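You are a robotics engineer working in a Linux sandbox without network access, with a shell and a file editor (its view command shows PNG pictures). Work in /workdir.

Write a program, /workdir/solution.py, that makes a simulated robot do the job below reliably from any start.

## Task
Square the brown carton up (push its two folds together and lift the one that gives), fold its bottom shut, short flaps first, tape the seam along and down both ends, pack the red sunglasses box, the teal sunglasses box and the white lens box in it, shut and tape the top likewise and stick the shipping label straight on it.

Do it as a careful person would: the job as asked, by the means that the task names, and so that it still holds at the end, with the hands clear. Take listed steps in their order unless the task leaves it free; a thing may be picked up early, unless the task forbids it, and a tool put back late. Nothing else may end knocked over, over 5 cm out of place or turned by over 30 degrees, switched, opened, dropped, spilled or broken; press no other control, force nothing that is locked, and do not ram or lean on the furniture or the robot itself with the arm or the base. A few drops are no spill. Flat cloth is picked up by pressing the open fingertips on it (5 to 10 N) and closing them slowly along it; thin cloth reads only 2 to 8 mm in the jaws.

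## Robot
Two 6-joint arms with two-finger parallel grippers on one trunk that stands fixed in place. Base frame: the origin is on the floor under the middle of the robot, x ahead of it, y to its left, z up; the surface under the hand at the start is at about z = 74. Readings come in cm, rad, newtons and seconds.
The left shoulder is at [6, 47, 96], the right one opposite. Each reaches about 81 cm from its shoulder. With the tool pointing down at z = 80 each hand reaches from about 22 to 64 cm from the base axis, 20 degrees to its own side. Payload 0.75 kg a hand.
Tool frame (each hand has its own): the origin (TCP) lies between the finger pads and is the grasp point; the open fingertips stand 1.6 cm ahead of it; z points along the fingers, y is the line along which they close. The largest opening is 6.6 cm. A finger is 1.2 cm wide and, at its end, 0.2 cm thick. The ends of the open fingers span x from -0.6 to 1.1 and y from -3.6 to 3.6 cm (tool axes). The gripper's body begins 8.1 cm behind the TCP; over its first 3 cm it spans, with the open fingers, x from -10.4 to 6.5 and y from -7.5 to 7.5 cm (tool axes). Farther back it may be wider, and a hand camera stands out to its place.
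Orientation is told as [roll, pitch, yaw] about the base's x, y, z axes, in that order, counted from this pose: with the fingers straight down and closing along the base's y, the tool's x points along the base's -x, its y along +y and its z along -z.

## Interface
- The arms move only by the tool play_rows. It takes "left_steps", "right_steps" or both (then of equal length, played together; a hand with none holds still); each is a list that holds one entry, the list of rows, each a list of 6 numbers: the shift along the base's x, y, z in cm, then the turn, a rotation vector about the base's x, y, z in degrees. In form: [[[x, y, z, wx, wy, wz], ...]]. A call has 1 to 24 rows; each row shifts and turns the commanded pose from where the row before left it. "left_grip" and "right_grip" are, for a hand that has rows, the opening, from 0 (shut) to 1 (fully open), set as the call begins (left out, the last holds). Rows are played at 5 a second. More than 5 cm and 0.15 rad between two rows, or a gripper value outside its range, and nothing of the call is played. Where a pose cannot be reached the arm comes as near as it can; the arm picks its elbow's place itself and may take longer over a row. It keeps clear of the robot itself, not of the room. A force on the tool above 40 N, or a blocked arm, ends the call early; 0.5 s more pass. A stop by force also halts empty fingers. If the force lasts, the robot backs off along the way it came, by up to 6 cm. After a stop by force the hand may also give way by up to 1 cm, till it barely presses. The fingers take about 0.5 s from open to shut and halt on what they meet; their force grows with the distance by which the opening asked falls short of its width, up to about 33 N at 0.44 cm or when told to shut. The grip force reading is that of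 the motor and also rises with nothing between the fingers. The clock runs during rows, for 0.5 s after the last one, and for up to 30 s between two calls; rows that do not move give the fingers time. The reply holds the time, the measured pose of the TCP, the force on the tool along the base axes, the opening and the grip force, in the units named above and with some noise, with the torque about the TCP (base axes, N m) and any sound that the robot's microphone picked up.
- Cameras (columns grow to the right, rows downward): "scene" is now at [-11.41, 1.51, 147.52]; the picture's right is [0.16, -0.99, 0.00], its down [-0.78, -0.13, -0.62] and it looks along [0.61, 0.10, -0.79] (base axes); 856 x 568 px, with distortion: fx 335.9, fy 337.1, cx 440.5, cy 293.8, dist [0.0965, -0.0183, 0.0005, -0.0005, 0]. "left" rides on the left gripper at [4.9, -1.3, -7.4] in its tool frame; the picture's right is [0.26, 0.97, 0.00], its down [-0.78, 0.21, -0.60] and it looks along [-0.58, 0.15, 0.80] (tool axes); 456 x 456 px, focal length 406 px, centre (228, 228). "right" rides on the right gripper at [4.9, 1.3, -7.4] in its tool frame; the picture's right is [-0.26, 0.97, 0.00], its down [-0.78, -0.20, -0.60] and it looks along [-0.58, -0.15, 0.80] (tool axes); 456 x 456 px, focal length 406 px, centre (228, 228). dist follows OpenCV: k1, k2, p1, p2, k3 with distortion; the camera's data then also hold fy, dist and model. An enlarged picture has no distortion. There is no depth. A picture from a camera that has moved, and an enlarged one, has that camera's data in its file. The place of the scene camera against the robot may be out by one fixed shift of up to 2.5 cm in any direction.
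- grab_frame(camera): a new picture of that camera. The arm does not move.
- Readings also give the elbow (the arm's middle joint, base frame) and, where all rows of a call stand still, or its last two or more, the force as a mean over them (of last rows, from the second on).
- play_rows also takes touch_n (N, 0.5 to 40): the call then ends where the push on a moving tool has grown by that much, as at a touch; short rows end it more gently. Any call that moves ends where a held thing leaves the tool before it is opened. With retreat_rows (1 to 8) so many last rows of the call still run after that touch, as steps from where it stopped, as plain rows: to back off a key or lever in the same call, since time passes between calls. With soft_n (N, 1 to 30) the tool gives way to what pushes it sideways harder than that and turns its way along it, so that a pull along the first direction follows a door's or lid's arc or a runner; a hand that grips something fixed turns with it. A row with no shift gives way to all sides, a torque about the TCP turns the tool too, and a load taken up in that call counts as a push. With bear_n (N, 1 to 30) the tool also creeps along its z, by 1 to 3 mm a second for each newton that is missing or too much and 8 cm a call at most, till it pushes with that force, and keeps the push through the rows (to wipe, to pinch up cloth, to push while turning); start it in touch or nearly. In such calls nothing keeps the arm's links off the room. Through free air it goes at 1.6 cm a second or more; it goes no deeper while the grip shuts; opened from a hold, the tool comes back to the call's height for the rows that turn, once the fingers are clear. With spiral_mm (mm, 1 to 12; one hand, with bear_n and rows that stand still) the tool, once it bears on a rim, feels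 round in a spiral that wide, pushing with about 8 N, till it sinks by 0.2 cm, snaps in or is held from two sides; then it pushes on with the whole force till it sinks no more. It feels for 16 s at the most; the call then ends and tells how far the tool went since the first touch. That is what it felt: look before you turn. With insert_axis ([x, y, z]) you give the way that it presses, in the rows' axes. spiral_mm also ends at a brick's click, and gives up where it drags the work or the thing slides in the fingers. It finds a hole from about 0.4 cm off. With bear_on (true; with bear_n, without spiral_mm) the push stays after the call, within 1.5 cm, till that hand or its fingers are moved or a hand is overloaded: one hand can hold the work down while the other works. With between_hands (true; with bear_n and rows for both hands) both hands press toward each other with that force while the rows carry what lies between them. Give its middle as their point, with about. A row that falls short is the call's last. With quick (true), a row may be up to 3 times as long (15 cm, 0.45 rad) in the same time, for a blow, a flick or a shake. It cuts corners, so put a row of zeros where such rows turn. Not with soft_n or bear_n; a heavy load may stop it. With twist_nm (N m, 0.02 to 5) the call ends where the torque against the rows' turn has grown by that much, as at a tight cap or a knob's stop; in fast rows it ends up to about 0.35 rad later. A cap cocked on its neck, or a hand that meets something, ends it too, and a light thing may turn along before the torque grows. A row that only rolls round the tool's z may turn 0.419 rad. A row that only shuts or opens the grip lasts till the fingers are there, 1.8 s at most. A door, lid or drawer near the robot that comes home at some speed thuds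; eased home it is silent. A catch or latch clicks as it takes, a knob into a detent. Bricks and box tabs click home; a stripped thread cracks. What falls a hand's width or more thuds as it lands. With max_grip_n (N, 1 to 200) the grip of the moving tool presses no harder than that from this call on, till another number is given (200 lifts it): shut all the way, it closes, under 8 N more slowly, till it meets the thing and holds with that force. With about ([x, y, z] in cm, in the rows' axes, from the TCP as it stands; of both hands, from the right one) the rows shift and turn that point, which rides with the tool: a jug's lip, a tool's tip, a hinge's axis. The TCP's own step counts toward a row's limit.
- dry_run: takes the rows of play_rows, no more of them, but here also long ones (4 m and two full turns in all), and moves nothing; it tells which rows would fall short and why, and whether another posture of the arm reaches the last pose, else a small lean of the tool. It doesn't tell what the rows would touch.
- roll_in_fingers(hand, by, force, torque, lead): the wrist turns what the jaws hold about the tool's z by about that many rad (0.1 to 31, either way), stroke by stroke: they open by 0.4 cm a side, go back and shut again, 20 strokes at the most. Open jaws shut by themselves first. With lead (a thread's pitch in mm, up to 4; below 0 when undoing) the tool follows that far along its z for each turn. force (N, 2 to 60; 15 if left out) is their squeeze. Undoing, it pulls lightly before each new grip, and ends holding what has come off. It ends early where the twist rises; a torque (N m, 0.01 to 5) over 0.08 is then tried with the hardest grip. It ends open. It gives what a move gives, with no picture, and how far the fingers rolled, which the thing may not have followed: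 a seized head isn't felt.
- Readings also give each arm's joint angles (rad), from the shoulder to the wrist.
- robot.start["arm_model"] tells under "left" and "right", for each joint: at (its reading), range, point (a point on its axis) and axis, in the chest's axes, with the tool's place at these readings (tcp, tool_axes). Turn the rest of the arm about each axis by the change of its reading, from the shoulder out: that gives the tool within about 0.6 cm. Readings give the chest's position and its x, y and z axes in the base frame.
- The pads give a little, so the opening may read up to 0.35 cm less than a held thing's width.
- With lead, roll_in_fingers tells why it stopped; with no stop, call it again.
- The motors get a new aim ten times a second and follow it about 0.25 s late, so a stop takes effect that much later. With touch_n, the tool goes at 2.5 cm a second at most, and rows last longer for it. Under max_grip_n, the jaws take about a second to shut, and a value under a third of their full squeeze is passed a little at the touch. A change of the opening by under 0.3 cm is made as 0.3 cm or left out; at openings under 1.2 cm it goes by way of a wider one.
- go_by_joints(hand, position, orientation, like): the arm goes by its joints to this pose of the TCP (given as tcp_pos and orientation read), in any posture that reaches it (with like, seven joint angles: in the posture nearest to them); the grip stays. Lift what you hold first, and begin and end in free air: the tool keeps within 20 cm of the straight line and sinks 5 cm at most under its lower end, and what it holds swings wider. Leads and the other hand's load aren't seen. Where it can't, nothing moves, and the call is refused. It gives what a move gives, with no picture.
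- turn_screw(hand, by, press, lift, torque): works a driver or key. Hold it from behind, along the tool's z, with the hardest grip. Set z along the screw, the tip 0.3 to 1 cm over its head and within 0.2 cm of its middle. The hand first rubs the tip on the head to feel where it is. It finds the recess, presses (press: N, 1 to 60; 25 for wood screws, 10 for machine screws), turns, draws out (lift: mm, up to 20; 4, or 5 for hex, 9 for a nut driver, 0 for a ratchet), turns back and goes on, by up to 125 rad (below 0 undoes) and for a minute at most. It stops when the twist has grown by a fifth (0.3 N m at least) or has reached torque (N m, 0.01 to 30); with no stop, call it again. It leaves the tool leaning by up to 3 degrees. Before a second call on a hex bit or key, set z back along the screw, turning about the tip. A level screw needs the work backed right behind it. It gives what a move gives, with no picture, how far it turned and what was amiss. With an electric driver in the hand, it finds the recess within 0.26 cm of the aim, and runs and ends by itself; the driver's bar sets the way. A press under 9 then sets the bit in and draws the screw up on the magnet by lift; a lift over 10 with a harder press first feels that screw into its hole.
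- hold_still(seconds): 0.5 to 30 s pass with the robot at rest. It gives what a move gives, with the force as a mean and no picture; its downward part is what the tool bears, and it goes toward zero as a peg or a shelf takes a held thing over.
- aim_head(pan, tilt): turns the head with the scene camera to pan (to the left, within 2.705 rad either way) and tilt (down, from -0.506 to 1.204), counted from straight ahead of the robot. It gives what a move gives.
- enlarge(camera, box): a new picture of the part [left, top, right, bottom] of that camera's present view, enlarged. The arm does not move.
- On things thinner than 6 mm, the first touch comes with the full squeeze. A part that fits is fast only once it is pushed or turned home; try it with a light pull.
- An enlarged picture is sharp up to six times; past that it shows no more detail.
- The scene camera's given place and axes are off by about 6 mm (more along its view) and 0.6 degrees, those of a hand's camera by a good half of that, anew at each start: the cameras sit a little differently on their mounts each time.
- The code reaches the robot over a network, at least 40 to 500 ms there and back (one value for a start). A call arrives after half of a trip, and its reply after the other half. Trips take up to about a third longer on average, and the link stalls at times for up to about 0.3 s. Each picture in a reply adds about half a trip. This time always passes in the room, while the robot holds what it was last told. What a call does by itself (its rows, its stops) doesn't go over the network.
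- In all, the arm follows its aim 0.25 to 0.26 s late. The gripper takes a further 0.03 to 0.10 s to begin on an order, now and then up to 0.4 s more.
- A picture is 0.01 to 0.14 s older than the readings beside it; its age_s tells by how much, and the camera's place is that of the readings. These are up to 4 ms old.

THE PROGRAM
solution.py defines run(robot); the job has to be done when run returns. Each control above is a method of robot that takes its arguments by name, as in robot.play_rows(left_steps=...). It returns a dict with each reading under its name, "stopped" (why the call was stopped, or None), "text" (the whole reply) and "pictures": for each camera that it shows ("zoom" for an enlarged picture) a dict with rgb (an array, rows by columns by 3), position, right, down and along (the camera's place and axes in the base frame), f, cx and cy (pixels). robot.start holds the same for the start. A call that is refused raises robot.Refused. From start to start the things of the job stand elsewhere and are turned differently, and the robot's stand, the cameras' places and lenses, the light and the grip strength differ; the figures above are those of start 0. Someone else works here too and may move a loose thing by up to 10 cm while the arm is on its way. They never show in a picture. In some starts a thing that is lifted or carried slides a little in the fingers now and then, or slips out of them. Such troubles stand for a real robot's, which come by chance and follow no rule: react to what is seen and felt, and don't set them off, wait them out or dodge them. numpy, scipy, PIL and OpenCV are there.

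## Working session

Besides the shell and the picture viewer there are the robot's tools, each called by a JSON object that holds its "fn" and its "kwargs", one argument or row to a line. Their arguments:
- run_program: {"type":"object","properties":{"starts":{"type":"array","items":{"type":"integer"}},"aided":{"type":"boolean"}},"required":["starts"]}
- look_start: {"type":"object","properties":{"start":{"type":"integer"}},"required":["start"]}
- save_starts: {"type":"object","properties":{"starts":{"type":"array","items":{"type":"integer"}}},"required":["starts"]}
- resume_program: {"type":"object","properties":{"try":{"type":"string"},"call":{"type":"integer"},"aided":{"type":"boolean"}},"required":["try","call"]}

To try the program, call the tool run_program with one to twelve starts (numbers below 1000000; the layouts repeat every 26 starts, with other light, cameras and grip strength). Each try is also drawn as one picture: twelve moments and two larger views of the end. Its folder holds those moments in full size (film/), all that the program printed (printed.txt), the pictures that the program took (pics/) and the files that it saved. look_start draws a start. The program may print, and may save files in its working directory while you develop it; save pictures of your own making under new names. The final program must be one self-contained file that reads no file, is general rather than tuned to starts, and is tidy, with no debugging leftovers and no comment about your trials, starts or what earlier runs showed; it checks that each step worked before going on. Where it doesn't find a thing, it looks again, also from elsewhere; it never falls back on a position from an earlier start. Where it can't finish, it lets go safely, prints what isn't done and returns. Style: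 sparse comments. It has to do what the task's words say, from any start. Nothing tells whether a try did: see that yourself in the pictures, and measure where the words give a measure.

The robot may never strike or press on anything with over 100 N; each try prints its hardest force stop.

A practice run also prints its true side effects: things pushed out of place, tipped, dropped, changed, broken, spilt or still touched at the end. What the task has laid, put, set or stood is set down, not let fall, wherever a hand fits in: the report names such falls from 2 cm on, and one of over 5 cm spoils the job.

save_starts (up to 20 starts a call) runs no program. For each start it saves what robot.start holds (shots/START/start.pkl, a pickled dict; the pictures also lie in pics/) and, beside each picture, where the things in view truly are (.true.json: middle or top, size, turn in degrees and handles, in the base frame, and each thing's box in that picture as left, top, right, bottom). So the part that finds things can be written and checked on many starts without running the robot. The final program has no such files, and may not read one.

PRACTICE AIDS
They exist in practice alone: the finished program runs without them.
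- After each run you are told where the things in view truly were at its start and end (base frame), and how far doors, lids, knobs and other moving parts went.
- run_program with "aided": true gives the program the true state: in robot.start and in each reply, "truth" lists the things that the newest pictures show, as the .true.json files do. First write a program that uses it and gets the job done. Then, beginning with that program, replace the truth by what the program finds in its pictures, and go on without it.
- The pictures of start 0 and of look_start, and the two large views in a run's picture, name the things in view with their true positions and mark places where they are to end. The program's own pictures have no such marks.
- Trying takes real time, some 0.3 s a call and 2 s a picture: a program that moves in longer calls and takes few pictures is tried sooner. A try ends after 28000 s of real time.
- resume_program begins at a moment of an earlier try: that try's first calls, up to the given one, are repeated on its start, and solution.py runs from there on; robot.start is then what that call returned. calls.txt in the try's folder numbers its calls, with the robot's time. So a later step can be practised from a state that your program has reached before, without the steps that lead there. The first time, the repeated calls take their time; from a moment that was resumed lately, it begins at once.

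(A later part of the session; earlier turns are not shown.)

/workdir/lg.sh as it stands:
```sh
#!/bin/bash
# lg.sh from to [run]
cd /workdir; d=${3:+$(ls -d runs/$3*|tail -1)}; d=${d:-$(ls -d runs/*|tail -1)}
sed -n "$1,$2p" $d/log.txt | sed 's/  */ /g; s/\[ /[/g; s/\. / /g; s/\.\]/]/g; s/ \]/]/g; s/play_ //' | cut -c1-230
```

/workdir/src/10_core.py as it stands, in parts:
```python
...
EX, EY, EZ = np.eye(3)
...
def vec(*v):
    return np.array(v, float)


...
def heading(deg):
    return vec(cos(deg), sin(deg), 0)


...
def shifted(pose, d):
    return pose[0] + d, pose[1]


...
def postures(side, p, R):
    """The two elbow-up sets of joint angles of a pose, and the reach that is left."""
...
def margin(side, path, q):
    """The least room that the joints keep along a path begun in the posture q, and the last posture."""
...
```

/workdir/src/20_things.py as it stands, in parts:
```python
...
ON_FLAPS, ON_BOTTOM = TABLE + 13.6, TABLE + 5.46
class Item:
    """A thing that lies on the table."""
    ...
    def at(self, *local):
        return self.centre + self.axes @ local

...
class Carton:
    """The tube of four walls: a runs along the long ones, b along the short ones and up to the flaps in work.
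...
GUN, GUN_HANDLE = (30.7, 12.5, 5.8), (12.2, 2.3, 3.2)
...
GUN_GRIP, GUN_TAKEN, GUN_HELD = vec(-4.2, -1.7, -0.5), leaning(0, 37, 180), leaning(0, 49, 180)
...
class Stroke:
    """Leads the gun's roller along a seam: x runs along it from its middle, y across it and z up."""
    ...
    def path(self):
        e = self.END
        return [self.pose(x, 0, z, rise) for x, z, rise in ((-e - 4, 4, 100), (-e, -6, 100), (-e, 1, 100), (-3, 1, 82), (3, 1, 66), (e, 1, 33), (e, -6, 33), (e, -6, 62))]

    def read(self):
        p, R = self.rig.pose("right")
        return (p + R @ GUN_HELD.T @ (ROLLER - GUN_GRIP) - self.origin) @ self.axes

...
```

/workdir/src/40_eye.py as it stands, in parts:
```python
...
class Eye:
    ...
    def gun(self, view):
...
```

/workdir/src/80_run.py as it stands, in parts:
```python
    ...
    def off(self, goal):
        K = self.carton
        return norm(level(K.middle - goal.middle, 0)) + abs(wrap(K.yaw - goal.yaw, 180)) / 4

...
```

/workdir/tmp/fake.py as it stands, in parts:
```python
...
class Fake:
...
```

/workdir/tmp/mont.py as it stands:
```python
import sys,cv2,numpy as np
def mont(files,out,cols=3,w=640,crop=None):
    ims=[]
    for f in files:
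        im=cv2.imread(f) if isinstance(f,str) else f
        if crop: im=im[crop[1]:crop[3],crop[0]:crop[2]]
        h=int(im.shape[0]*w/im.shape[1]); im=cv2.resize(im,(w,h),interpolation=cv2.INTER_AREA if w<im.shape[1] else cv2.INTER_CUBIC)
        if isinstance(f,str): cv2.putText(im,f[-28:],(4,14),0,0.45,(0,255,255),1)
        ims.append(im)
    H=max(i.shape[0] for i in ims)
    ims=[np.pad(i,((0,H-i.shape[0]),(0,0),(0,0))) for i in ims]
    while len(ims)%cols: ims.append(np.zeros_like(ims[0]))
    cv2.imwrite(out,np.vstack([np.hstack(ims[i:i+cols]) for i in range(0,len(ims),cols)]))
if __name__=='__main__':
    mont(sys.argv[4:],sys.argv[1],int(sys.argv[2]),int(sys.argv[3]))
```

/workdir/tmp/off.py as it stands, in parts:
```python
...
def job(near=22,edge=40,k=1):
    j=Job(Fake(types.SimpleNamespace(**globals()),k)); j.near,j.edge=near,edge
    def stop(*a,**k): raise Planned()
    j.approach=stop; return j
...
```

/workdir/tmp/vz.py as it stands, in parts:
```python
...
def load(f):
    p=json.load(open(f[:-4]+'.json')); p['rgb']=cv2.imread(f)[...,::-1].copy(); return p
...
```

```bash
cd /workdir && cat src/40_eye.py && ls runs/081_start3/pics | grep -E "^(2[89]|3[0-9])[0-9]_.*png" | tr '\n' ' '; grep -n "enlar" runs/081_start3/calls.txt | sed -n 60,80p | cut -c1-150
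```

```text
def blobs(mask, least):
    """The pixels (column, row) of each patch, the largest first."""
    count, labels, stats, _ = cv2.connectedComponentsWithStats(mask.astype(np.uint8))
    order = sorted(range(1, count), key=lambda i: -stats[i, 4])
    return [np.argwhere(labels == i)[:, ::-1] for i in order[:6] if stats[i, 4] >= least]


def opened(mask, pixels):
    return cv2.morphologyEx(mask.astype(np.uint8), cv2.MORPH_OPEN, np.ones((int(pixels) | 1,) * 2, np.uint8)) > 0


def filled(pixels):
    """The middle of a patch's hull."""
    m = cv2.moments(cv2.convexHull(pixels.astype(np.int32)))
    return vec(m["m10"], m["m01"]) / max(m["m00"], 1)


class Eye:
    def __init__(self, rig):
        self.rig, self.correction, self.frame = rig, np.zeros(6), None
        self.sightings, self.touches = [], {}

    # ------------------------------------------------------------ pictures

    def scene(self):
        self.frame = self.rig.robot.grab_frame(camera="scene")["pictures"]["scene"]
        return View(self.frame, self.correction)

    def zoom(self, p, radius, scale=0.5):
        whole = View(self.frame, self.correction)
        half = np.minimum(radius * whole.pixels_per_cm(p) * vec(1.4, 1), whole.size / 2)
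        middle = np.clip(whole.project(p), half, whole.size - half)
        box = [int(c) for c in np.r_[middle - half, middle + half]]
        return View(self.rig.robot.enlarge(camera="scene", box=box)["pictures"]["zoom"], self.correction, scale)

    def closer(self, view, p, radius):
        return self.zoom(p, radius) if view.whole else view

    def hand(self, side, scale=0.7):
        picture = self.rig.robot.grab_frame(camera=side)["pictures"][side]
        (p, R), (q, S) = self.rig.reading(side), self.rig.pose(side)
        at = vec(*picture["position"])
        return View(picture, np.r_[q + S @ R.T @ (at - p) - at, rotvec(S @ R.T)], scale)

    def arms(self, view):
        balls = np.vstack([self.rig.balls(side, tips=True) for side in SIDES])
        if view.origin[0] > 0:
            return ndimage.binary_dilation(view.colour("black") > 0.7, iterations=3)
        near = ndimage.binary_dilation(view.cover(balls + [0, 0, 0, 1.5]) & (view.colour("black") > 0.5), iterations=3)
        return view.cover(balls - [0, 0, 0, 1]) | near

    # ------------------------------------------------------------ the scene camera's place

    def fingertips(self, side):
        """Notes where the foremost corner of the shut fingertips is seen, if it stands out."""
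        rig = self.rig
        p, R = rig.tip(side), rig.pose(side)[1]
        view = self.zoom(p - R[:, 2], 7)
        cm, at = view.pixels_per_cm(p), view.project(p)
        way = unit(at - view.project(p - R[:, 2]))
        corner = vec(0.55 * np.sign((view.project(p + R[:, 0]) - at) @ way), 0, 1.6)
        for patch in blobs(opened(view.colour("black") > 0.5, 3), 4 * cm * cm):
            patch = patch[(np.abs((patch - at) @ (way[1], -way[0])) < 3.5 * cm) & ((patch - at) @ way > -5 * cm)]
            if len(patch) > cm * cm:
                along, across = patch @ way, patch @ (way[1], -way[0])
                end = patch[along > along.max() - 0.15 * cm].mean(0) + 0.14 * cm * way
                widths = [np.ptp(across[along > along.max() - d * cm]) / cm for d in (0.5, 1.5)]
                if widths[0] < 1.2 and 0.9 < widths[1] < 2.6 and norm(end - at) < 4.5 * cm:
                    self.sightings.append((side, rig.angles(side, rig.reading(side)), corner, end, view))
                    return

    def calibrate(self, *touching):
        """Finds the joints' offsets and the scene camera's true place from the sightings, and from fingertips on the table."""
        self.touches.update({side: self.rig.angles(side, self.rig.reading(side)) for side in touching})

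        def misses(x):
            found, offsets = [x / np.r_[[1.5] * 3, [0.4] * 3, [1.3] * 12]], dict(zip(SIDES, (x[6:12], x[12:])))
            for side, q, corner, pixel, view in self.sightings:
                p, R = reached(side, q + offsets[side])
                seen = view.project((p + R @ corner - view.origin - x[:3]) @ spin(x[3:6]) + view.origin)
                found.append((seen - pixel) / view.pixels_per_cm(p) / 0.15)
            for side, q in self.touches.items():
                p, R = reached(side, q + offsets[side])
                found.append([(p[2] + 1.6 * R[2, 2] - 0.55 * abs(R[2, 0]) - TABLE) / 0.2])
            return np.concatenate(found)

        x = least_squares(misses, np.zeros(18), loss="soft_l1", f_scale=1.5).x
        self.correction, self.rig.offsets = x[:6], dict(zip(SIDES, (x[6:12], x[12:])))
        note("calibrated", x, len(self.sightings), np.median(np.abs(0.15 * misses(x)[18:])).round(2), 0.2 * misses(x)[-2:])

    # ------------------------------------------------------------ the table and what lies on it

    def table(self):
        """The table's near and left edge; the stand may hide the near one, so that is reckoned from the far one."""
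        view = self.scene()
        xs, ys = np.arange(32, 106, 0.25), np.arange(-92, 58, 0.25)
        rows, columns, _ = view.index(np.stack(np.meshgrid(xs, ys, [TABLE], indexing="ij"), -1)[:, :, 0])
        log = np.log(blur(view.rgb, 0.7)[rows, columns] + 4)
        yellow = log[..., 1] - log[..., 2]

        def end(lines, places, least):
            step = np.median(np.clip(lines[:, :-4] - lines[:, 4:], -0.1, 0.1), axis=0) * (places[2:-2] > least)
            return places[2 + int(np.argmax(ndimage.gaussian_filter1d(step, 2)))]

        self.edge = end((yellow + 0.3 * log[..., 1])[xs < 84], ys, 22)
        self.near = end(yellow.T[(ys > self.edge - 26) & (ys < self.edge - 2)], xs, 80) - TABLE_DEPTH
        return self.near, self.edge

    def spots(self, view, likeness, z, size, avoid=(), within=None):
        """The places over the table, at this height, where a patch of about this size stands out most."""
        xs, ys = np.arange(self.near - 8, self.near + 48, 0.5), np.arange(self.edge - 124, self.edge + 4, 0.5)
        places = np.stack(np.meshgrid(xs, ys, [z], indexing="ij"), -1)[:, :, 0]
        seen = view.at(likeness, places).astype(np.float32)
        for box in avoid:
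            seen *= distance(places, box) > 0
        if within:
            seen *= distance(places, within) < 0
        peaks = blur(seen, 0.7 * size) - 0.7 * blur(seen, 2.2 * size)
        tops = np.argwhere((peaks == ndimage.maximum_filter(peaks, int(2 * size))) & (peaks > max(0.08, 0.4 * peaks.max())))
        return [places[i, j] for i, j in sorted(tops, key=lambda t: -peaks[tuple(t)])[:8]]

    def sheet(self, view, p, yaw):
        view = self.closer(view, p, 11)
        match = Match(view, p, "white", 0.25, self.arms(view) & (view.origin[0] < 0))
        q, score, share = match.search(lambda q: box_panels(q, LABEL, p[2]), (p[0], p[1], yaw), (1.5, 1.5, 25), 1200)
        label = Item(q, q[2], LABEL)
        label.centre[2] = p[2]
        note("sheet", q, score, share)
        return label if share > 0.55 and score > 20 else None

    def label_on_feeder(self, view):
        dark, front = blur(view.colour("black"), 1), np.array([(-3.5, y, -z) for y in (-2, 0, 2) for z in (4, 5, 6)])
        spots = [p for p in self.spots(view, view.colour("white"), LABEL_HEIGHT, 8) if view.at(dark, p + front).mean() > 0.25]
        return next(filter(None, (self.sheet(view, p, 0) for p in spots)), None)

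    def label_on(self, K):
        view = self.scene()
        spots = self.spots(view, view.colour("white"), K.top[2], 8, within=block(K.top, K.axes, (26, 19, 2)))
        return self.sheet(view, spots[0], K.yaw) if spots else None

    def hub(self, view):
        """The red hub of the tape roll of the lying gun."""
        cm, found = view.pixels_per_cm(vec(48, -50, 80)), []
        red = blobs(opened(view.colour("red") > 0.5, 3), 8 * cm * cm)
        for ring in blobs(view.colour("orange") > 0.5, 8 * cm * cm):
            hull = cv2.convexHull(ring.astype(np.int32))
            found += [view.on_plane(filled(p), TABLE + GUN[2]) for p in red if cv2.pointPolygonTest(hull, tuple(filled(p)), False) > 0]
        return found[0] if found else None

    def gun(self, view):
        hub = self.hub(view)
        if hub is None:
            return None
        view = self.closer(view, hub - 5 * EX, 15)
        hub = self.hub(view) if self.hub(view) is not None else hub
        for patch in blobs(view.colour("red") > 0.5, 12 * view.pixels_per_cm(hub) ** 2):
            handle = view.on_plane(patch.mean(0), TABLE + 3)
            if 9 < norm(level(hub - handle, 0)) < 17:
                match = Match(view, handle, "red", 0.4, self.arms(view))
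                q = match.search(lambda q: box_panels(q, GUN_HANDLE, TABLE + 1.3), (*handle[:2], azimuth(hub - handle)), (1, 1, 12), 600)[0]
                yaw = azimuth(hub - level(q, 0)) - azimuth(vec(*GUN_PARTS[1][0]) - GUN_PARTS[0][0])
                note("gun", q, hub, yaw)
                if abs(wrap(q[2] - yaw)) < 12:
                    return Item(hub - turn(EZ, q[2]) @ GUN_PARTS[1][0], q[2], GUN)
        return None

    @staticmethod
    def fit_box(match, name, guess, spread, size):
        q, score, share = match.search(lambda q: box_panels(q, size, TABLE, name != "white"), guess, spread, 600)
        return score * (1.06 if tuple(size) == BOXES[name] else 1), share, Item(q, q[2], size)

    def boxes(self, view, names, avoid, K):
        """The boxes on the table, on whichever face they lie."""
        found = {}
        before = self.shape(K)(self.row(K)[None])[0] if K.corner > 14 else ()
        match = Match(view, vec(45, 10, TABLE), "red", 0.4, self.arms(view), before)
        for name in names:
            x, y, z = BOXES[name]
            likeness = view.colour(name)
            match.colour = 0.4 * (2 * likeness - 1)
            fits = [self.fit_box(match, name, (p[0], p[1], 0), (x / 10, x / 10, 60), BOXES[name]) for p in self.spots(view, likeness, TABLE + 3.5, (x + y) / 2.5, avoid)]
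            for _, _, item in sorted(fits, key=lambda f: -f[0])[:2]:
                close = self.closer(view, item.centre, x / 2 + 5)
                fine = Match(close, item.centre, name, 0.4, self.arms(close), before)
                fits = [self.fit_box(fine, name, (*item.centre[:2], item.yaw), (0.6, 0.6, 8), size) for size in [(x, y, z), (x, z, y)] + [(y, z, x), (z, y, x)] * (x < 10)]
                score, share, item = max(fits, key=lambda f: f[0])
                note("box", name, [(round(f[0]), round(f[1], 2)) for f in fits])
                if share > 0.5 and score > 1.5 * x:
                    found[name] = item
                    break
        return found

    def inside(self, view, K):
        """The boxes that are to be seen in the open carton."""
        grid = K.middle + np.array(list(product(np.arange(-11, 11.1, 0.5), np.arange(-7.5, 7.6, 0.5), [-0.8]))) @ K.axes.T
        areas = {name: 0.25 * view.at(opened(view.colour(name) > 0.5, view.pixels_per_cm(K.middle) * 0.6), grid).sum() for name in BOXES}
        note("inside", areas)
        return {name for name, area in areas.items() if area > 5}

    # ------------------------------------------------------------ the carton

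    @staticmethod
    def shape(K):
        return lambda q: carton_panels(q, None if K.lies else K.middle[2], K.based)

    @staticmethod
    def row(K):
        return vec(*(K.foot if K.lies else K.middle)[:2], K.yaw, K.corner, *K.flaps.values())

    def fit_carton(self, match, K, far=1.0):
        flat, free = K.lies and not K.based, not K.based and min(K.flaps.values()) < 60
        spread = (4 * far, 4 * far, 12 * far, 9 * far * free) + (12 * (not flat),) * 4
        q, score, share = match.search(self.shape(K), self.row(K), spread, int(2500 * far))
        if K.lies:
            seen, share = Carton.lying(q, wrap(q[2]), max(q[3], 2), K.based), share / np.interp(q[3], [6, 14], [0.62, 1])
        else:
            seen = Carton(level(q, K.middle[2]), heading(q[2]), EZ, q[3], dict(zip(FLAPS, q[4:])))
        return score, share, seen

    def carton(self, K, others=()):
        """The carton near where it is expected; else anywhere, and also as it may be after a mishap."""
        view = self.zoom(K.middle, 27)
        score, share, seen = self.fit_carton(Match(view, K.middle, "brown", 0.08, self.arms(view)), K)
        note("carton", round(score), round(share, 2))
        if share < 0.66 or norm(seen.middle - K.middle) > 8:
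            view = self.zoom(vec(42, -10, TABLE + 6), 38, 0.7)
            match = Match(view, K.middle, "brown", 0.08, self.arms(view))
            fits = [self.fit_carton(match, other, 2.5) for other in (seen, *others)]
            note("wide", [(round(f[0]), round(f[1], 2)) for f in fits])
            score, share, seen = max(fits, key=lambda f: f[0])
        if share < 0.45:
            raise Trouble("the carton isn't to be seen")
        return seen

    def moved(self, shape, row, p, radius, colour, weight):
        """Whether a shape is clearly seen somewhere else than where it was."""
        view, fixed = self.zoom(p, radius), [0] * (len(row) - 3)
        match = Match(view, p, colour, weight, self.arms(view))
        q, score, _ = match.search(shape, row, [4, 4, 10] + fixed, 1500)
        here = match.search(shape, row, [0.2, 0.2, 0.5] + fixed, 30)[1]
        note("moved?", colour, (q - row)[:3], round(score), round(here))
        return norm((q - row)[:3] / (1, 1, 4)) > 1.3 and score > here + 0.4 * radius

    def carton_moved(self, K):
        return self.moved(self.shape(K), self.row(K), K.middle, 27, "brown", 0.08)

    def box_moved(self, name, item):
        return self.moved(lambda q: box_panels(q, item.size, TABLE, name != "white"), vec(*item.centre[:2], item.yaw), item.centre, 16, name, 0.4)

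    def tape_on(self, view, points, across):
        """Whether each of the points has tape on it."""
        orange = view.colour("orange")
        return np.mean([view.at(orange, np.array(points) + d * across) for d in np.linspace(-1.2, 1.2, 5)], axis=0) > 0.4
281_zoom.png 290_zoom.png 296_zoom.png 315_zoom.png 316_zoom.png 323_zoom.png 342_zoom.png 343_zoom.png 350_zoom.png 369_zoom.png 370_zoom.png 380_zoom.png 387_zoom.png 392_zoom.png 202:202 357.5 s enlarge
204:204 358.2 s enlarge
206:206 358.9 s enlarge
208:208 360.3 s enlarge
209:209 360.9 s enlarge
210:210 361.9 s enlarge
213:213 364.9 s enlarge
220:220 388.1 s enlarge
245:245 444.6 s enlarge
253:253 463.0 s enlarge
258:258 478.9 s enlarge
276:276 519.0 s enlarge
277:277 519.6 s enlarge
283:283 536.1 s enlarge
301:301 586.9 s enlarge
302:302 587.8 s enlarge
308:308 607.6 s enlarge
326:326 647.8 s enlarge
327:327 648.4 s enlarge
336:336 668.3 s enlarge
343:343 675.8 s enlarge
```

```bash
cd /workdir && cat src/20_things.py; sed -n 1,211p src/30_sight.py
```

```text
# ---------------------------------------------------------------- the things

BOXES = {"red": (16, 5.4, 4.2), "teal": (16, 5.4, 4.2), "white": (7, 5, 4)}
LANES = {"red": 1, "teal": -1, "white": 0}
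FLAPS = [("short", -1), ("short", 1), ("long", -1), ("long", 1)]
SEAM = 140.0
FLAT = (41.4, 27.2, 1.3)
ON_FLAPS, ON_BOTTOM = TABLE + 13.6, TABLE + 5.46


class Item:
    """A thing that lies on the table."""

    def __init__(self, p, yaw, size):
        self.centre, self.yaw, self.size = level(p, TABLE + size[2] / 2), yaw, vec(*size)
        self.axes = turn(EZ, yaw)

    def at(self, *local):
        return self.centre + self.axes @ local

    def block(self, room=0.0):
        return block(self.centre, self.axes, self.size + vec(2 * room, 2 * room, 0))

    def blocks(self):
        return gun_blocks(self.centre, self.axes) if self.size[0] == GUN[0] else [self.block()]

    def grasps(self, skew=False):
        """Ways to take a box by its long sides: (cost, pose in its own axes). Skew ones reach farther, but hold it less exactly."""
        skews = list(product((0, -10, 10, -20, 20), (0, -12, 12))) if skew else [(0, 0)]
        return [(abs(lean) / 50 + abs(aside) / 12 + abs(twist) / 15, tip(-0.2 * EZ, turn(EZ, twist) @ turn(EX, aside) @ leaning(flip, lean)))
                for flip in (0, 180) for lean in range(-50, 51, 10) for aside, twist in skews]

    def held(self, grasp, lift=0.0):
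        return self.at(*grasp[0]) + lift * EZ, self.axes @ grasp[1]

    def balls(self, grasp):
        """The box as balls in the axes of the hand that holds it."""
        along = np.linspace(-1, 1, 5)[:, None] * EX * (self.size[0] / 2 - 2.4)
        return np.c_[(along - grasp[0]) @ grasp[1], np.full(5, 3.0)]

    def outline(self, room=0.0):
        x, y = self.size[:2] / 2 + room
        edge = [(t * x, k * y, 0) for t in np.linspace(-1, 1, 9) for k in (-1, 0, 1)]
        return self.centre + np.array(edge) @ self.axes.T


class Carton:
    """The tube of four walls: a runs along the long ones, b along the short ones and up to the flaps in work.

    It is based when the other end is taped shut."""
    LONG, WIDE, WALL, FLAP, BOARD = 12.0, 8.5, 5.1, 8.5, 0.36

    def __init__(self, middle, a, up=EZ, corner=90.0, flaps=None, based=False):
        self.middle, self.a, self.up, self.corner, self.lies = middle, a, up, corner, up[2] < 0.5
        self.based = based if self.lies else middle[2] == ON_BOTTOM
        self.b, self.yaw = turn(up, corner) @ a, azimuth(a)
        self.flaps = flaps or dict.fromkeys(FLAPS, 0.0)

    @classmethod
    def lying(cls, foot, yaw, corner, based=False):
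        """On a long wall, whose middle is at foot, with open flaps toward the robot."""
        a = heading(yaw)
        return cls(level(foot, TABLE + cls.BOARD) + cls.WIDE * (cos(corner) * a + sin(corner) * EZ), a, heading(yaw - 90), corner, None, based)

    @property
    def foot(self):
        return level(self.middle - self.WIDE * self.b, TABLE)

    @property
    def axes(self):
        return np.column_stack([self.a, np.cross(self.up, self.a), self.up])

    @property
    def top(self):
        return self.middle + (self.WALL + self.BOARD) * self.up

    def hinge(self, kind, k):
        """The middle of a flap's crease, the way into the carton from there and half the crease."""
        if kind == "short":
            centre = self.middle + k * self.LONG * self.a + (self.WALL - self.BOARD) * self.up
            return centre, k * np.cross(self.up, self.b), self.WIDE * self.b
        return self.middle + k * self.WIDE * self.b + self.WALL * self.up, -k * np.cross(self.up, self.a), self.LONG * self.a

    def on_flap(self, kind, k, angle, out, along=0.0):
        """A point on the outer face of a flap that is folded in by this angle."""
        H, u, half = self.hinge(kind, k)
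        s, c = sin(angle), cos(angle)
        return H + along * unit(half) + out * (s * u + c * self.up) + self.BOARD * (s * self.up - c * u)

    def flap(self, kind, k, angle):
        H, u, half = self.hinge(kind, k)
        d = sin(angle) * u + cos(angle) * self.up
        axes = np.column_stack([unit(half), d, np.cross(unit(half), d)])
        return block(H + d * self.FLAP / 2, axes, (2 * norm(half), self.FLAP, 0.7))

    def walls(self):
        found = []
        for flap in FLAPS:
            H, u, half = self.hinge(*flap)
            height = 2 * self.WALL + self.FLAP
            found.append(block(H - self.up * height / 2, np.column_stack([unit(half), self.up, u]), (2 * norm(half), height, 0.7)))
        return found

    def blocks(self, *without):
        return self.walls() + [self.flap(*flap, angle) for flap, angle in self.flaps.items() if flap not in without]


GUN, GUN_HANDLE = (30.7, 12.5, 5.8), (12.2, 2.3, 3.2)
GUN_PARTS = [((-9.2, -1.7, 0), (12.4, 2.4, 3.4)), ((3.8, 1.0, 0), (10.6, 10.6, 5.8)), ((10, -3.6, 0), (10.8, 5.4, 5.8))]
GUN_BALLS = np.array([(x, -1.7, 0, 1.8) for x in (-14, -10)] + [(3.8 + 2.6 * cos(t), 1 + 2.6 * sin(t), 0, 3.2) for t in range(0, 360, 60)]
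                     + [(x, y, z, 1.6) for x, y in ((7, -4.5), (10.5, -3.5), (13.8, -4.6)) for z in (-1.5, 1.5)])
ROLLER, ROLLER_RADIUS = vec(14.2, -5.1, 0), 1.15

# The gun's head sinks in the fingers until its handle rests against the hand.
GUN_GRIP, GUN_TAKEN, GUN_HELD = vec(-4.2, -1.7, -0.5), leaning(0, 37, 180), leaning(0, 49, 180)


def gun_blocks(centre, axes):
    return [block(centre + axes @ at, axes, size) for at, size in GUN_PARTS]


class Stroke:
    """Leads the gun's roller along a seam: x runs along it from its middle, y across it and z up."""
    END = Carton.LONG + Carton.BOARD + ROLLER_RADIUS

    def __init__(self, rig, carton):
        way = carton.a * np.sign(carton.a @ heading(SEAM))
        self.rig, self.origin, self.axes = rig, carton.top, np.column_stack([way, np.cross(EZ, way), EZ])
        self.aim = vec(-self.END - 4, 0, 4, 100)

    def place(self, x, y, z):
        return self.origin + self.axes @ (x, y, z)

    def pose(self, x, y, z, rise):
        A = self.axes @ np.array([[-cos(rise), -sin(rise), 0], [0, 0, 1], [-sin(rise), cos(rise), 0]])
        return self.place(x, y, z) + A @ (GUN_GRIP - ROLLER), A @ GUN_HELD

    def path(self):
        e = self.END
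        return [self.pose(x, 0, z, rise) for x, z, rise in ((-e - 4, 4, 100), (-e, -6, 100), (-e, 1, 100), (-3, 1, 82), (3, 1, 66), (e, 1, 33), (e, -6, 33), (e, -6, 62))]

    def read(self):
        p, R = self.rig.pose("right")
        return (p + R @ GUN_HELD.T @ (ROLLER - GUN_GRIP) - self.origin) @ self.axes

    def step(self, dx=0.0, dz=0.0, rise=None):
        """Shifts the roller, steering it back onto the seam, and tells where it has got to."""
        self.aim += dx, np.clip(-0.5 * self.read()[1], -0.5, 0.5), dz, 0 if rise is None else rise - self.aim[3]
        self.rig.move({"right": self.pose(*self.aim)}, speed=3, turning=12)
        return self.read()

    def press(self, way):
        """Goes on until an end wall holds the roller back, and tells where."""
        at = self.step(way * max(0.8, abs(self.read()[0]) - self.END - 2))
        for _ in range(12):
            last, at = at, self.step(0.6 * way)
            if way * (self.aim[0] - at[0]) > 1.3 and way * (at[0] - last[0]) < 0.35 and abs(at[0]) < self.END + 2.5:
                note("wall", at, self.aim)
                return at[0]
        raise Trouble("the roller finds no wall")

    def climb(self, z, lean=0):
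        """Rolls up or down to this height without passing it by much, leaning on the wall if told which way it lies."""
        at, start = self.read(), self.aim[0]
        way = np.sign(z - at[2])
        for _ in range(16):
            if way * (z - at[2]) > 0.1:
                x = np.clip(at[0] + 1.5 * lean, start - 1.5, start + 1.5) if lean else start
                at = self.step(x - self.aim[0], way * np.clip(0.6 * abs(z - at[2]), 0.5, 1.5))
        note("climbed", at, self.aim)
        return at


LABEL, LABEL_HEIGHT, FEEDER = (11.4, 7.6, 0), TABLE + 7.5, (14.4, 12, 7.6)


# ---------------------------------------------------------------- finding shapes in pictures

def ramp(x, low, high):
    return np.clip((x - low) / (high - low), 0, 1)


def blur(image, pixels):
    return cv2.GaussianBlur(image, (0, 0), pixels)


def percentile(values, mask, share):
    return np.percentile(values[mask] if mask.any() else values, share)


class View:
    """A picture with its camera, whose place is corrected by a shift and a small turn."""

    def __init__(self, picture, correction=np.zeros(6), scale=1.0):
        self.rgb = cv2.resize(picture["rgb"], None, fx=scale, fy=scale, interpolation=cv2.INTER_AREA).astype(np.float32)
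        self.origin = vec(*picture["position"]) + correction[:3]
        self.axes = spin(correction[3:]) @ np.column_stack([picture[k] for k in ("right", "down", "along")])
        self.f = scale * vec(picture["f"], picture.get("fy", picture["f"]))
        self.centre = scale * (vec(picture["cx"], picture["cy"]) + 0.5) - 0.5
        self.bulge = picture.get("dist", (0, 0))[:2]
        self.size, self.whole = vec(*self.rgb.shape[1::-1]), "dist" in picture

    def stretch(self, xy):
        q = np.minimum((xy ** 2).sum(-1, keepdims=True), 3)
        return 1 + q * (self.bulge[0] + q * self.bulge[1])

    def project(self, points):
        d = (points - self.origin) @ self.axes
        xy = d[..., :2] / np.maximum(d[..., 2:], 1)
        return (xy * self.stretch(xy) if self.bulge[0] else xy) * self.f + self.centre

    def on_plane(self, pixels, z):
        xy = bent = (np.asarray(pixels, float) - self.centre) / self.f
        for _ in range(6):
            xy = bent / self.stretch(xy)
        way = np.concatenate([xy, np.ones_like(xy[..., :1])], -1) @ self.axes.T
        return self.origin + way * (z - self.origin[2]) / np.minimum(way[..., 2:], -1e-3)

    def pixels_per_cm(self, p):
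        return self.f[0] / max(1.0, (p - self.origin) @ self.axes[:, 2])

    def index(self, points):
        """Rows and columns of points, and whether they are in the picture."""
        uv = np.rint(self.project(points))
        near = np.clip(uv, 0, self.size - 1).astype(np.int32)
        return near[..., 1], near[..., 0], (near == uv).all(-1)

    def at(self, image, points):
        rows, columns, inside = self.index(points)
        return image[rows, columns] * inside

    def cover(self, balls):
        mask = np.zeros(self.rgb.shape[:2], np.uint8)
        for *p, r in balls:
            if (p - self.origin) @ self.axes[:, 2] > 8:
                cv2.circle(mask, tuple(int(c) for c in self.project(vec(*p))), int((r + 0.7) * self.pixels_per_cm(vec(*p))), 1, -1)
        return mask > 0

    def colour(self, name):
        """How much each pixel looks like the named colour, from 0 to 1. The table's wood sets the scale."""
        r, g, b = np.log(blur(self.rgb, 0.7) + 4).transpose(2, 0, 1)
        x, y = r - g, g - b
        wooden = ramp(x, -0.05, 0.03) * ramp(x, 0.55, 0.45) * ramp(y, 0.12, 0.2) * ramp(y, 0.75, 0.6)
        light = g - percentile(g, wooden > 0.9, 80)
        table = (wooden > 0.9) & (r < np.log(252)) & (light > -0.4)
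        if name == "brown":
            hue = blur(x / np.maximum(x + y, 0.1), 1.5)
            return wooden * np.maximum(ramp(hue - percentile(hue, table, 25), 0.005, 0.04), ramp(light, -0.3, -0.9))
        if name == "white":
            return ramp(x + y - percentile(x + y, table, 60), -0.33, -0.42) * ramp(x, -0.25, -0.12) * ramp(light, -0.3, -0.05)
        return {"red": ramp(x - np.maximum(y, 0), 0.25, 0.45), "teal": ramp(x, -0.1, -0.3) * ramp(y, -0.3, -0.2),
                "orange": ramp(y, 0.62, 0.85) * ramp(x - y, 0.1, -0.1),
                "black": ramp(light, -0.5, -0.9) * ramp(np.abs(x) + np.abs(y), 0.75, 0.55)}[name]

    def edges(self, length):
        """For twelve directions, how sharp an edge of this length runs through each pixel."""
        log = np.log(self.rgb + 12)
        layers = blur(np.dstack([log.mean(2), 0.7 * (log[..., 0] - log[..., 2])]), 0.9)
        gx, gy = (cv2.Sobel(layers, cv2.CV_32F, k, 1 - k, scale=1 / 8) for k in (1, 0))
        n = int(length / 2) + 1
        v, u = np.mgrid[-n:n + 1, -n:n + 1]
        steep = []
        for t in range(0, 180, 15):
            line = np.exp(-((u * cos(t) + v * sin(t)) / (0.7 * n)) ** 2 - ((v * cos(t) - u * sin(t)) / 0.7) ** 2)
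            across = (gy * cos(t) - gx * sin(t)).astype(np.float32)
            steep.append(np.abs(cv2.filter2D(across, -1, line / line.sum())).max(2))
        most = np.max(steep, 0) + 1e-6
        return [ramp(g - blur(g, 4), 0.002, 0.016) * ramp(g / most, 0.55, 0.85) for g in steep]


def headings(deg):
    return np.stack([cos(deg), sin(deg), 0 * deg], -1)


def carton_panels(q, height, based):
    """The carton as rectangles (middle and two half sides) for rows q of x, y, yaw, corner and four flap angles.

    It lies on a long wall if height is None. A rectangle's four edges and its colour get weights; shared edges count once."""
    a, corner, K = headings(q[:, 2]), q[:, 3:4], Carton
    up = headings(q[:, 2] - 90) if height is None else np.tile(EZ, (len(q), 1))
    b = cos(corner) * a + sin(corner) * np.cross(up, a)
    middle = np.c_[q[:, :2], np.full(len(q), height or TABLE + K.BOARD)] + (height is None) * K.WIDE * b
    panels, weights = [], []
    for i, (kind, k) in enumerate(FLAPS):
        short = kind == "short"
        u = k * np.cross(up, b) if short else -k * np.cross(up, a)
        wall, half = middle + k * (K.LONG * a if short else K.WIDE * b) - 0.2 * u, (K.WIDE * b if short else K.LONG * a)
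        high, t = K.WALL - short * K.BOARD, q[:, 4 + i:5 + i]
        d = sin(t) * u + cos(t) * up
        panels += [(wall, half, high * up), (wall + (high + 0.2 * sin(t)) * up + K.FLAP / 2 * d, half, K.FLAP / 2 * d)]
        weights += [(short, short, 0.7, 0.7, 1), (0.7, 0.7, 0, 1.3, 1)]
        if not based:
            panels.append((wall - (high + K.FLAP / 2) * up, half, K.FLAP / 2 * up))
            weights.append((short, short, 1, 0, 1))
    if based:
        panels.append((middle - (K.WALL + 0.2) * up, K.LONG * a, K.WIDE * b))
        weights.append((0, 0, 0, 0, 1))
    return np.transpose(panels, (2, 0, 1, 3)), np.array(weights, float)


def box_panels(q, size, floor, sides=1):
    """A box or, with no height, a sheet, for rows q of x, y and yaw."""
    middle = np.c_[q[:, :2], np.full(len(q), floor + size[2] / 2)]
    x, y, z = headings(q[:, 2]) * size[0] / 2, headings(q[:, 2] + 90) * size[1] / 2, np.tile(EZ * size[2] / 2, (len(q), 1))
    panels = [(middle + z, x, y)] + [(middle + k * out, along, z) for out, along in ((x, y), (y, x)) for k in (-1, 1) if size[2]]
    weights = [(1, 1, 1, 1, 1)] + [(0.5, 0.5, 0.7, 0, sides)] * (len(panels) - 1)
    return np.transpose(panels, (2, 0, 1, 3)), np.array(weights, float)


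class Match:
    """Fits shapes made of rectangles to the edges and the colour in a view."""
    ALONG = np.linspace(-0.84, 0.84, 6)
    SPOTS = np.vstack([np.c_[np.full(6, k), t] for t in [ALONG] for k in (-1, 1)] + [np.c_[t, np.full(6, k)] for t in [ALONG] for k in (-1, 1)]
                      + [list(product((-0.7, 0, 0.7), repeat=2))])

    def __init__(self, view, near, colour, weight, hidden, before=()):
        middle, _, half = STAND[0]
        self.view, self.cm = view, view.pixels_per_cm(near)
        self.before = np.reshape([(middle + half * EZ, half * EX, half * EY), *before], (1, -1, 3, 3))
        self.open = ~hidden
        self.colour = weight * (2 * view.colour(colour) - 1)
        sharp = view.edges(1.4 * self.cm)
        self.levels = []
        for reach in (1.0, 0.45, 0.14):
            disc = cv2.getStructuringElement(cv2.MORPH_ELLIPSE, (2 * int(0.7 * reach * self.cm) + 1,) * 2)
            self.levels.append(np.array([blur(cv2.dilate(e, disc), 0.6 * reach * self.cm) for e in sharp]))

    def score(self, shape, q, level):
        """For each row of q: the length of edge that is found, less what is missing, plus the area in the right colour; and the share found."""
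        panels, weights = shape(q)
        view, n = self.view, len(q)
        points = panels[:, :, None, 0] + self.SPOTS @ panels[:, :, 1:]
        frames = np.concatenate([panels, np.repeat(self.before, n, 0)], 1) - [view.origin, 0 * EZ, 0 * EZ]
        duals = np.linalg.inv(frames + 1e-4 * np.eye(3)).transpose(0, 2, 3, 1).reshape(n, 3, -1)
        depth, u, v = np.split((points.reshape(n, -1, 3) - view.origin).astype(np.float32) @ duals.astype(np.float32), 3, axis=2)
        behind = ((depth > 1.009) & (np.maximum(np.abs(u), np.abs(v)) < depth)).any(2).reshape(points.shape[:3])
        rows, columns, inside = view.index(points)
        seen = inside & ~behind & self.open[rows, columns]
        sides = (view.project(panels[:, :, :1] + panels[:, :, 1:]) - view.project(panels[:, :, :1] - panels[:, :, 1:])) / self.cm
        area = np.abs(sides[..., 0, 0] * sides[..., 1, 1] - sides[..., 0, 1] * sides[..., 1, 0])
        sides = sides[:, :, [1, 1, 0, 0]]
        lengths = np.linalg.norm(sides, axis=3)
        lengths *= weights[:, :4] * (0.5 + 0.5 * ramp(area / (lengths.max(2) + 1e-6), 0, 0.9))[..., None]
        bins = np.rint(np.arctan2(sides[..., 1], sides[..., 0]) * 12 / np.pi).astype(int) % 12
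        share = np.repeat(lengths / 6, 6, 2) * seen[..., :24]
        found = (self.levels[level][np.repeat(bins, 6, 2), rows[..., :24], columns[..., :24]] * share).sum((1, 2))
        coloured = ((self.colour[rows[..., 24:], columns[..., 24:]] * seen[..., 24:]).mean(2) * area) @ weights[:, 4]
        return found - 0.25 * share.sum((1, 2)) + coloured, found / (share.sum((1, 2)) + 1)

    def search(self, shape, guess, spread, samples=2500):
        """The best row near the guess, its score and the share of its edges that was found."""
        dice, guess, spread = np.random.default_rng(0), vec(*guess), vec(*spread)
        n, step = len(guess), vec(1, 1, 4, 5, 8, 8, 8, 8)[:len(guess)] * (spread > 0)

        def rate(q, level):
            doubt = np.log1p((((q - guess) / (spread + 1e-9)) ** 2)).sum(1)
            return np.concatenate([self.score(shape, q[i:i + 150], level)[0] for i in range(0, len(q), 150)]) - 1.5 * doubt

        def improve(q, level, size, count):
            trials = q[:, None] + size * step * dice.normal(size=(len(q), count, n)) * (dice.random((len(q), count, n)) < 0.5)
            trials[:, 0] = q
            return trials[np.arange(len(q)), rate(trials.reshape(-1, n), level).reshape(len(q), -1).argmax(1)]

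        def sweep(q, level):
            for i in np.flatnonzero(spread[4:]) + 4:
                trials = np.repeat(q[:, None], 27, 1)
                trials[:, 1:, i] = np.arange(-20, 106, 5)
                q = trials[np.arange(len(q)), rate(trials.reshape(-1, n), level).reshape(len(q), -1).argmax(1)]
            return q

        def best(q, level, count):
            kept = []
            for row in q[np.argsort(-rate(q, level))[:200]]:
                if len(kept) < count and all((np.abs(row - k) > 1.2 * step + 1e-6).any() for k in kept):
                    kept.append(row)
            return np.array(kept)

        q = guess + dice.uniform(-1, 1, (samples, n)) * spread * (np.arange(n) < 4) * np.linspace(0.3, 3, samples)[:, None] ** [1, 1, 0.6, 0.6, 0, 0, 0, 0][:n]
        q = best(q, 0, 8)
        for level, size, count in ((0, 1.2, 8), (0, 0.8, 5), (1, 0.5, 3), (1, 0.35, 2), (2, 0.2, 1), (2, 0.12, 1)):
            for _ in range(3):
                q = improve(q, level, size, 30)
            q = best(sweep(q, level) if size in (1.2, 0.5) else q, level, count)
        score, share = self.score(shape, q, 2)
        return q[0], score[0], share[0]
```

```bash
cd /workdir && python3 tmp/mont.py tmp/m.png 3 520 runs/081_start3/pics/{281,290,296,315,369,370}_zoom.png; python3 -c "
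import json
for n in (281,290,296): print(n, {k:v for k,v in json.load(open('runs/081_start3/pics/%d_zoom.json'%n)).items() if k not in ('right','down','along','position')})"
```

```text
281 {'f': 1009.8, 'cx': 180.9, 'cy': 296.0, 'age_s': 0.041}
290 {'f': 1010.2, 'cx': 191.5, 'cy': 293.5, 'age_s': 0.023}
296 {'f': 1014.7, 'cx': 197.6, 'cy': 294.9, 'age_s': 0.022}
```

View /workdir/tmp/m.png

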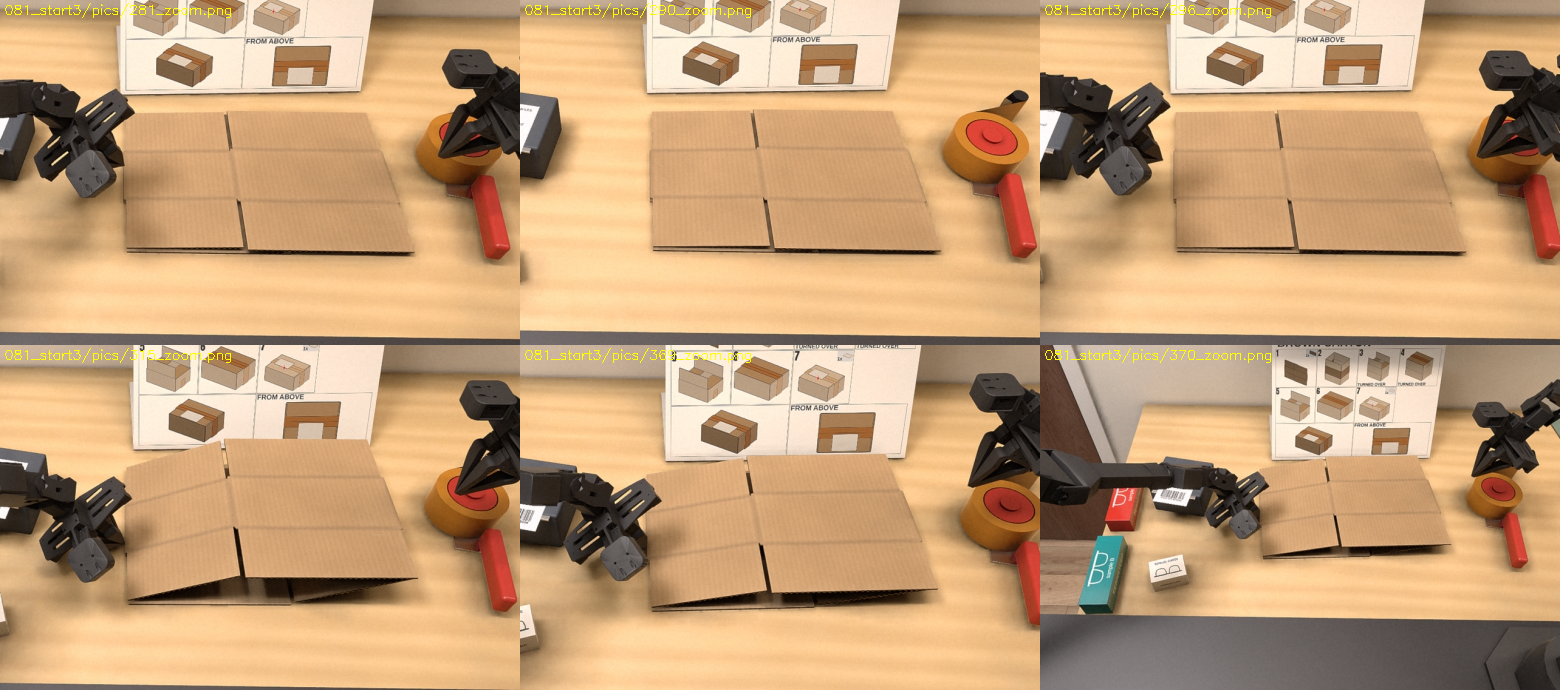

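```bash
cd /workdir && cat tmp/off.py; cat tmp/fake.py 2>/dev/null | head -60; cat b.sh; ./lg.sh 563 575 081_start3 | cut -c1-250; tail -5 runs/081_start3/log.txt | cut -c1-500
```

```text
import sys, glob, pickle, json, time, types
exec("".join(open(f).read() for f in sorted(glob.glob('/workdir/src/[1-8]*.py'))))
np.set_printoptions(suppress=True,precision=1,linewidth=200,legacy="1.25")
sys.path.insert(0,'/workdir/tmp'); from fake import Fake
N=[]
def note(*a): N.append(a)
def mark(*a): pass
class Planned(Exception): pass
Eye.show=lambda *a,**k:None
def job(near=22,edge=40,k=1):
    j=Job(Fake(types.SimpleNamespace(**globals()),k)); j.near,j.edge=near,edge
    def stop(*a,**k): raise Planned()
    j.approach=stop; return j
def room(f,*a):
    N.clear()
    try: f(*a)
    except Planned: pass
    except NoWay: return N[-1][1] if N and N[-1][0]=='pair' else -9
    return N[-1][1] if N[-1][0]=='pair' else N[-1][2]
"""offline robot: perfect tracking, truth frozen; for checking plans"""
import numpy as np, pickle, json, glob
from scipy.spatial.transform import Rotation
class Fake:
    class Refused(Exception): pass
    def __init__(s, S, k):
        s.S=S; s.start=pickle.load(open(f'/workdir/shots/{k}/start.pkl','rb')); s.st=dict(s.start); s.n=0
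        T={}
        for f in glob.glob(f'/workdir/shots/{k}/pics/*.true.json'):
            d=json.load(open(f)); d=d if isinstance(d,list) else d.get('things',d)
            for t in d: T[t['name']]=t
        s.st['truth']=s.start['truth']=list(T.values()); s.st['text']=''; s.st['stopped']=None
        s.st['pictures']=dict(s.start['pictures'],zoom=None)
    def pose(s,side): return np.array(s.st[side+'_tcp_pos']), Rotation.from_euler('xyz',s.st[side+'_orientation']).as_matrix()@s.S.DOWN
    def q(s,side):
        q=np.degrees(np.delete(s.st[side+'_joint angles'],2)); return q*[-1,1,1,-1,1,-1] if side=='left' else q
    def put(s,side,p,R,like):
        S=s.S; both,spare=S.postures(side,p,R); q=min((like+S.wrap(c-like) for c in both),key=lambda c:np.abs(c-like)[3:].sum())
        if spare<0 or (q<S.LIMITS[:,0]-1).any() or (q>S.LIMITS[:,1]+1).any(): print('      !! limit',side,p.round(1),q.round(),round(spare,1))
        s.st[side+'_tcp_pos']=p; s.st[side+'_orientation']=Rotation.from_matrix(R@S.DOWN).as_euler('xyz')
        s.st[side+'_joint angles']=np.radians(np.insert(q*[-1,1,1,-1,1,-1] if side=='left' else q,2,0))
    def play_rows(s,**kw):
        s.st=dict(s.st,stopped=None); s.n+=1
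        for side in('left','right'):
            if side+'_grip' in kw: s.st[side+'_finger_gap']=6.6*kw[side+'_grip']
            for r in kw.get(side+'_steps',[[]])[0]:
                assert np.linalg.norm(r[:3])<=5 and np.linalg.norm(r[3:])<=8.59,r
                p,R=s.pose(side); p=p+r[:3]; R=s.S.spin(r[3:])@R
                if 'touch_n' in kw and (p+1.6*R[:,2])[2]<74: s.st['stopped']='touch'; break
                s.put(side,p,R,s.q(side))
        return s.st
    def go_by_joints(s,hand,position,orientation,like):
        s.st=dict(s.st,stopped=None); q=np.degrees(np.delete(like,2)); q=q*[-1,1,1,-1,1,-1] if hand=='left' else q
        print('      hop',hand,s.q(hand).round(),q.round())
        s.put(hand,np.array(position),Rotation.from_euler('xyz',orientation).as_matrix()@s.S.DOWN,q); return s.st
    def grab_frame(s,**k): return s.st
    enlarge=hold_still=aim_head=grab_frame
#!/bin/bash
# b.sh [-r run mark] files...
cd /workdir
if [ "$1" = "-r" ]; then f=$(ls -d runs/$2*|tail -1)/mark_$3.pkl; shift 3; fi
cat src/[0-9]*.py $@ > solution.py
if [ -n "$f" ]; then echo "STATE = '$(base64 -w0 $f)'" >> solution.py; python3 -c "import pickle;print('resume','$f'.split('/')[1],pickle.load(open('$f','rb'))['n'])"; fi
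python3 -m py_compile solution.py
541 L d[-10.9 -26.3 -4.1] tip[33 -4.9 101] F[-1 5 -1] g6.6 
542 L d[0.1 0 -6] tip[33.2 -5.1 96] F[1 -2 5] g6.6 
543 {'left_grip': 0.61} L d[0 0 -2.5] tip[33.2 -5.3 93.9] F[1 -0 7] g4.0 
544 {'left_grip': 0.45} L d[0.1 0 -2.7] tip[33.4 -5.7 92.7] F[-4 3 21] g3.0 
545 go_by {'hand': 'right'} R d[0 0 0] tip[43.5 -56.6 88.2] F[1 0 -3] g2.2 
546 go_by {'hand': 'right'} R d[0 0 0] tip[43.2 -56.5 87.7] F[-1 -0 -3] g2.2 
547 R d[-0 -0 8] tip[42.9 -56.4 93.9] F[-0 0 -8] g2.2 
548 R d[0.8 -0.2 -5.7] tip[44.1 -56.7 90] F[1 1 -2] g2.2 
549 R d[-0.6 0.2 -9.5] tip[43.8 -56.5 83.8] F[-0 0 -3] g2.2 
 TEXT right hand out of reach, approached as far as the arm can: row 6 (row 6: the arm can't take that pose from this posture; short by 0.8 cm and 0.0 rad)[array([66., 30., 0., 75., -13., 48., -152]), array([-16., 5., 0., 138., 73
546 go_by {'hand': 'right'} R d[0 0 0] tip[ 43.2 -56.5  87.7] F[-1. -0. -3.] g2.2 
547 play_  R d[-0. -0.  8.] tip[ 42.9 -56.4  93.9] F[-0.  0. -8.] g2.2 
548 play_  R d[ 0.8 -0.2 -5.7] tip[ 44.1 -56.7  90. ] F[ 1.  1. -2.] g2.2 
549 play_  R d[-0.6  0.2 -9.5] tip[ 43.8 -56.5  83.8] F[-0.  0. -3.] g2.2 
   TEXT right hand out of reach, approached as far as the arm can: row 6 (row 6: the arm can't take that pose from this posture; short by 0.8 cm and 0.0 rad)[array([  66.,   30.,    0.,   75.,  -13.,   48., -152.]), array([-16.,   5.,   0., 138.,  73.,   4., 100.])]
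```

```bash
cd /workdir && cat > tmp/g1.py <<'E'
exec(open('/workdir/tmp/off.py').read())
j=job()
K=Carton(vec(41,-13.5,ON_FLAPS),heading(139)); s=Stroke(j.rig,K)
print('stroke',[ (round(margin('right',s.path(),q)[0]),q.round()) for q in postures('right',*s.path()[0])[0]])
K=Carton(vec(41,-13.5,ON_BOTTOM),heading(140)); s=Stroke(j.rig,K)
print('stroke',[ (round(margin('right',s.path(),q)[0]),q.round()) for q in postures('right',*s.path()[0])[0]])
print([postures('right',*p)[0][0].round() for p in s.path()])
for k in range(13):
    T={t['name']:t for t in Fake(None,k).start['truth']}
    g=[t for n,t in T.items() if 'gun' in n]
    if not g: print(k,'no gun'); continue
    g=g[0]; gun=Item(g['centre'],g['yaw'],GUN); at=gun.at(*GUN_GRIP), gun.axes @ GUN_TAKEN
    print(k,g['centre'],g['yaw'],[postures('right',*shifted(at,h*EZ))[0][0][3:].round() for h in (0,4,9,15)])
E
python3 tmp/g1.py
```

```text
stroke [(23, array([  8.,  27.,  45.,  32.,  81., -35.])), (-72, array([   8.,   27.,   45., -148.,  -81.,  145.]))]
stroke [(30, array([  8.,  24.,  65.,  36.,  67., -45.])), (-75, array([   8.,   24.,   65., -144.,  -67.,  135.]))]
[array([  8.,  24.,  65.,  36.,  67., -45.]), array([ 12.,  22.,  87.,  43.,  49., -57.]), array([ 12.,  19.,  79.,  37.,  58., -48.]), array([ 39.,   2., 100.,   2.,  36., -15.]), array([ 63.,   3., 102., -41.,  43.,  26.]), array([ 94.,  33.,  78., -68.,  80.,  42.]), array([ 94.,  40.,  81., -70.,  76.,  51.]), array([ 81.,  16.,  99., -56.,  51.,  52.])]
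0 no gun
1 no gun
2 [47.7, -55.5, 76.9] 5.0 [array([128.,  22.,  26.]), array([108.,  18.,  46.]), array([75., 18., 81.]), array([ 45.,  25., 113.])]
3 no gun
4 [48.3, -63.4, 76.9] 20.0 [array([74., 33., 54.]), array([66., 35., 64.]), array([56., 39., 76.]), array([47., 46., 89.])]
5 no gun
6 no gun
7 no gun
8 [46.5, -63.6, 76.9] 18.0 [array([78., 32., 50.]), array([68., 34., 61.]), array([58., 38., 74.]), array([48., 45., 88.])]
9 no gun
10 [49.2, -54.6, 76.9] 16.0 [array([102.,  24.,  41.]), array([87., 24., 58.]), array([66., 26., 80.]), array([ 48.,  33., 101.])]
11 no gun
12 no gun
```

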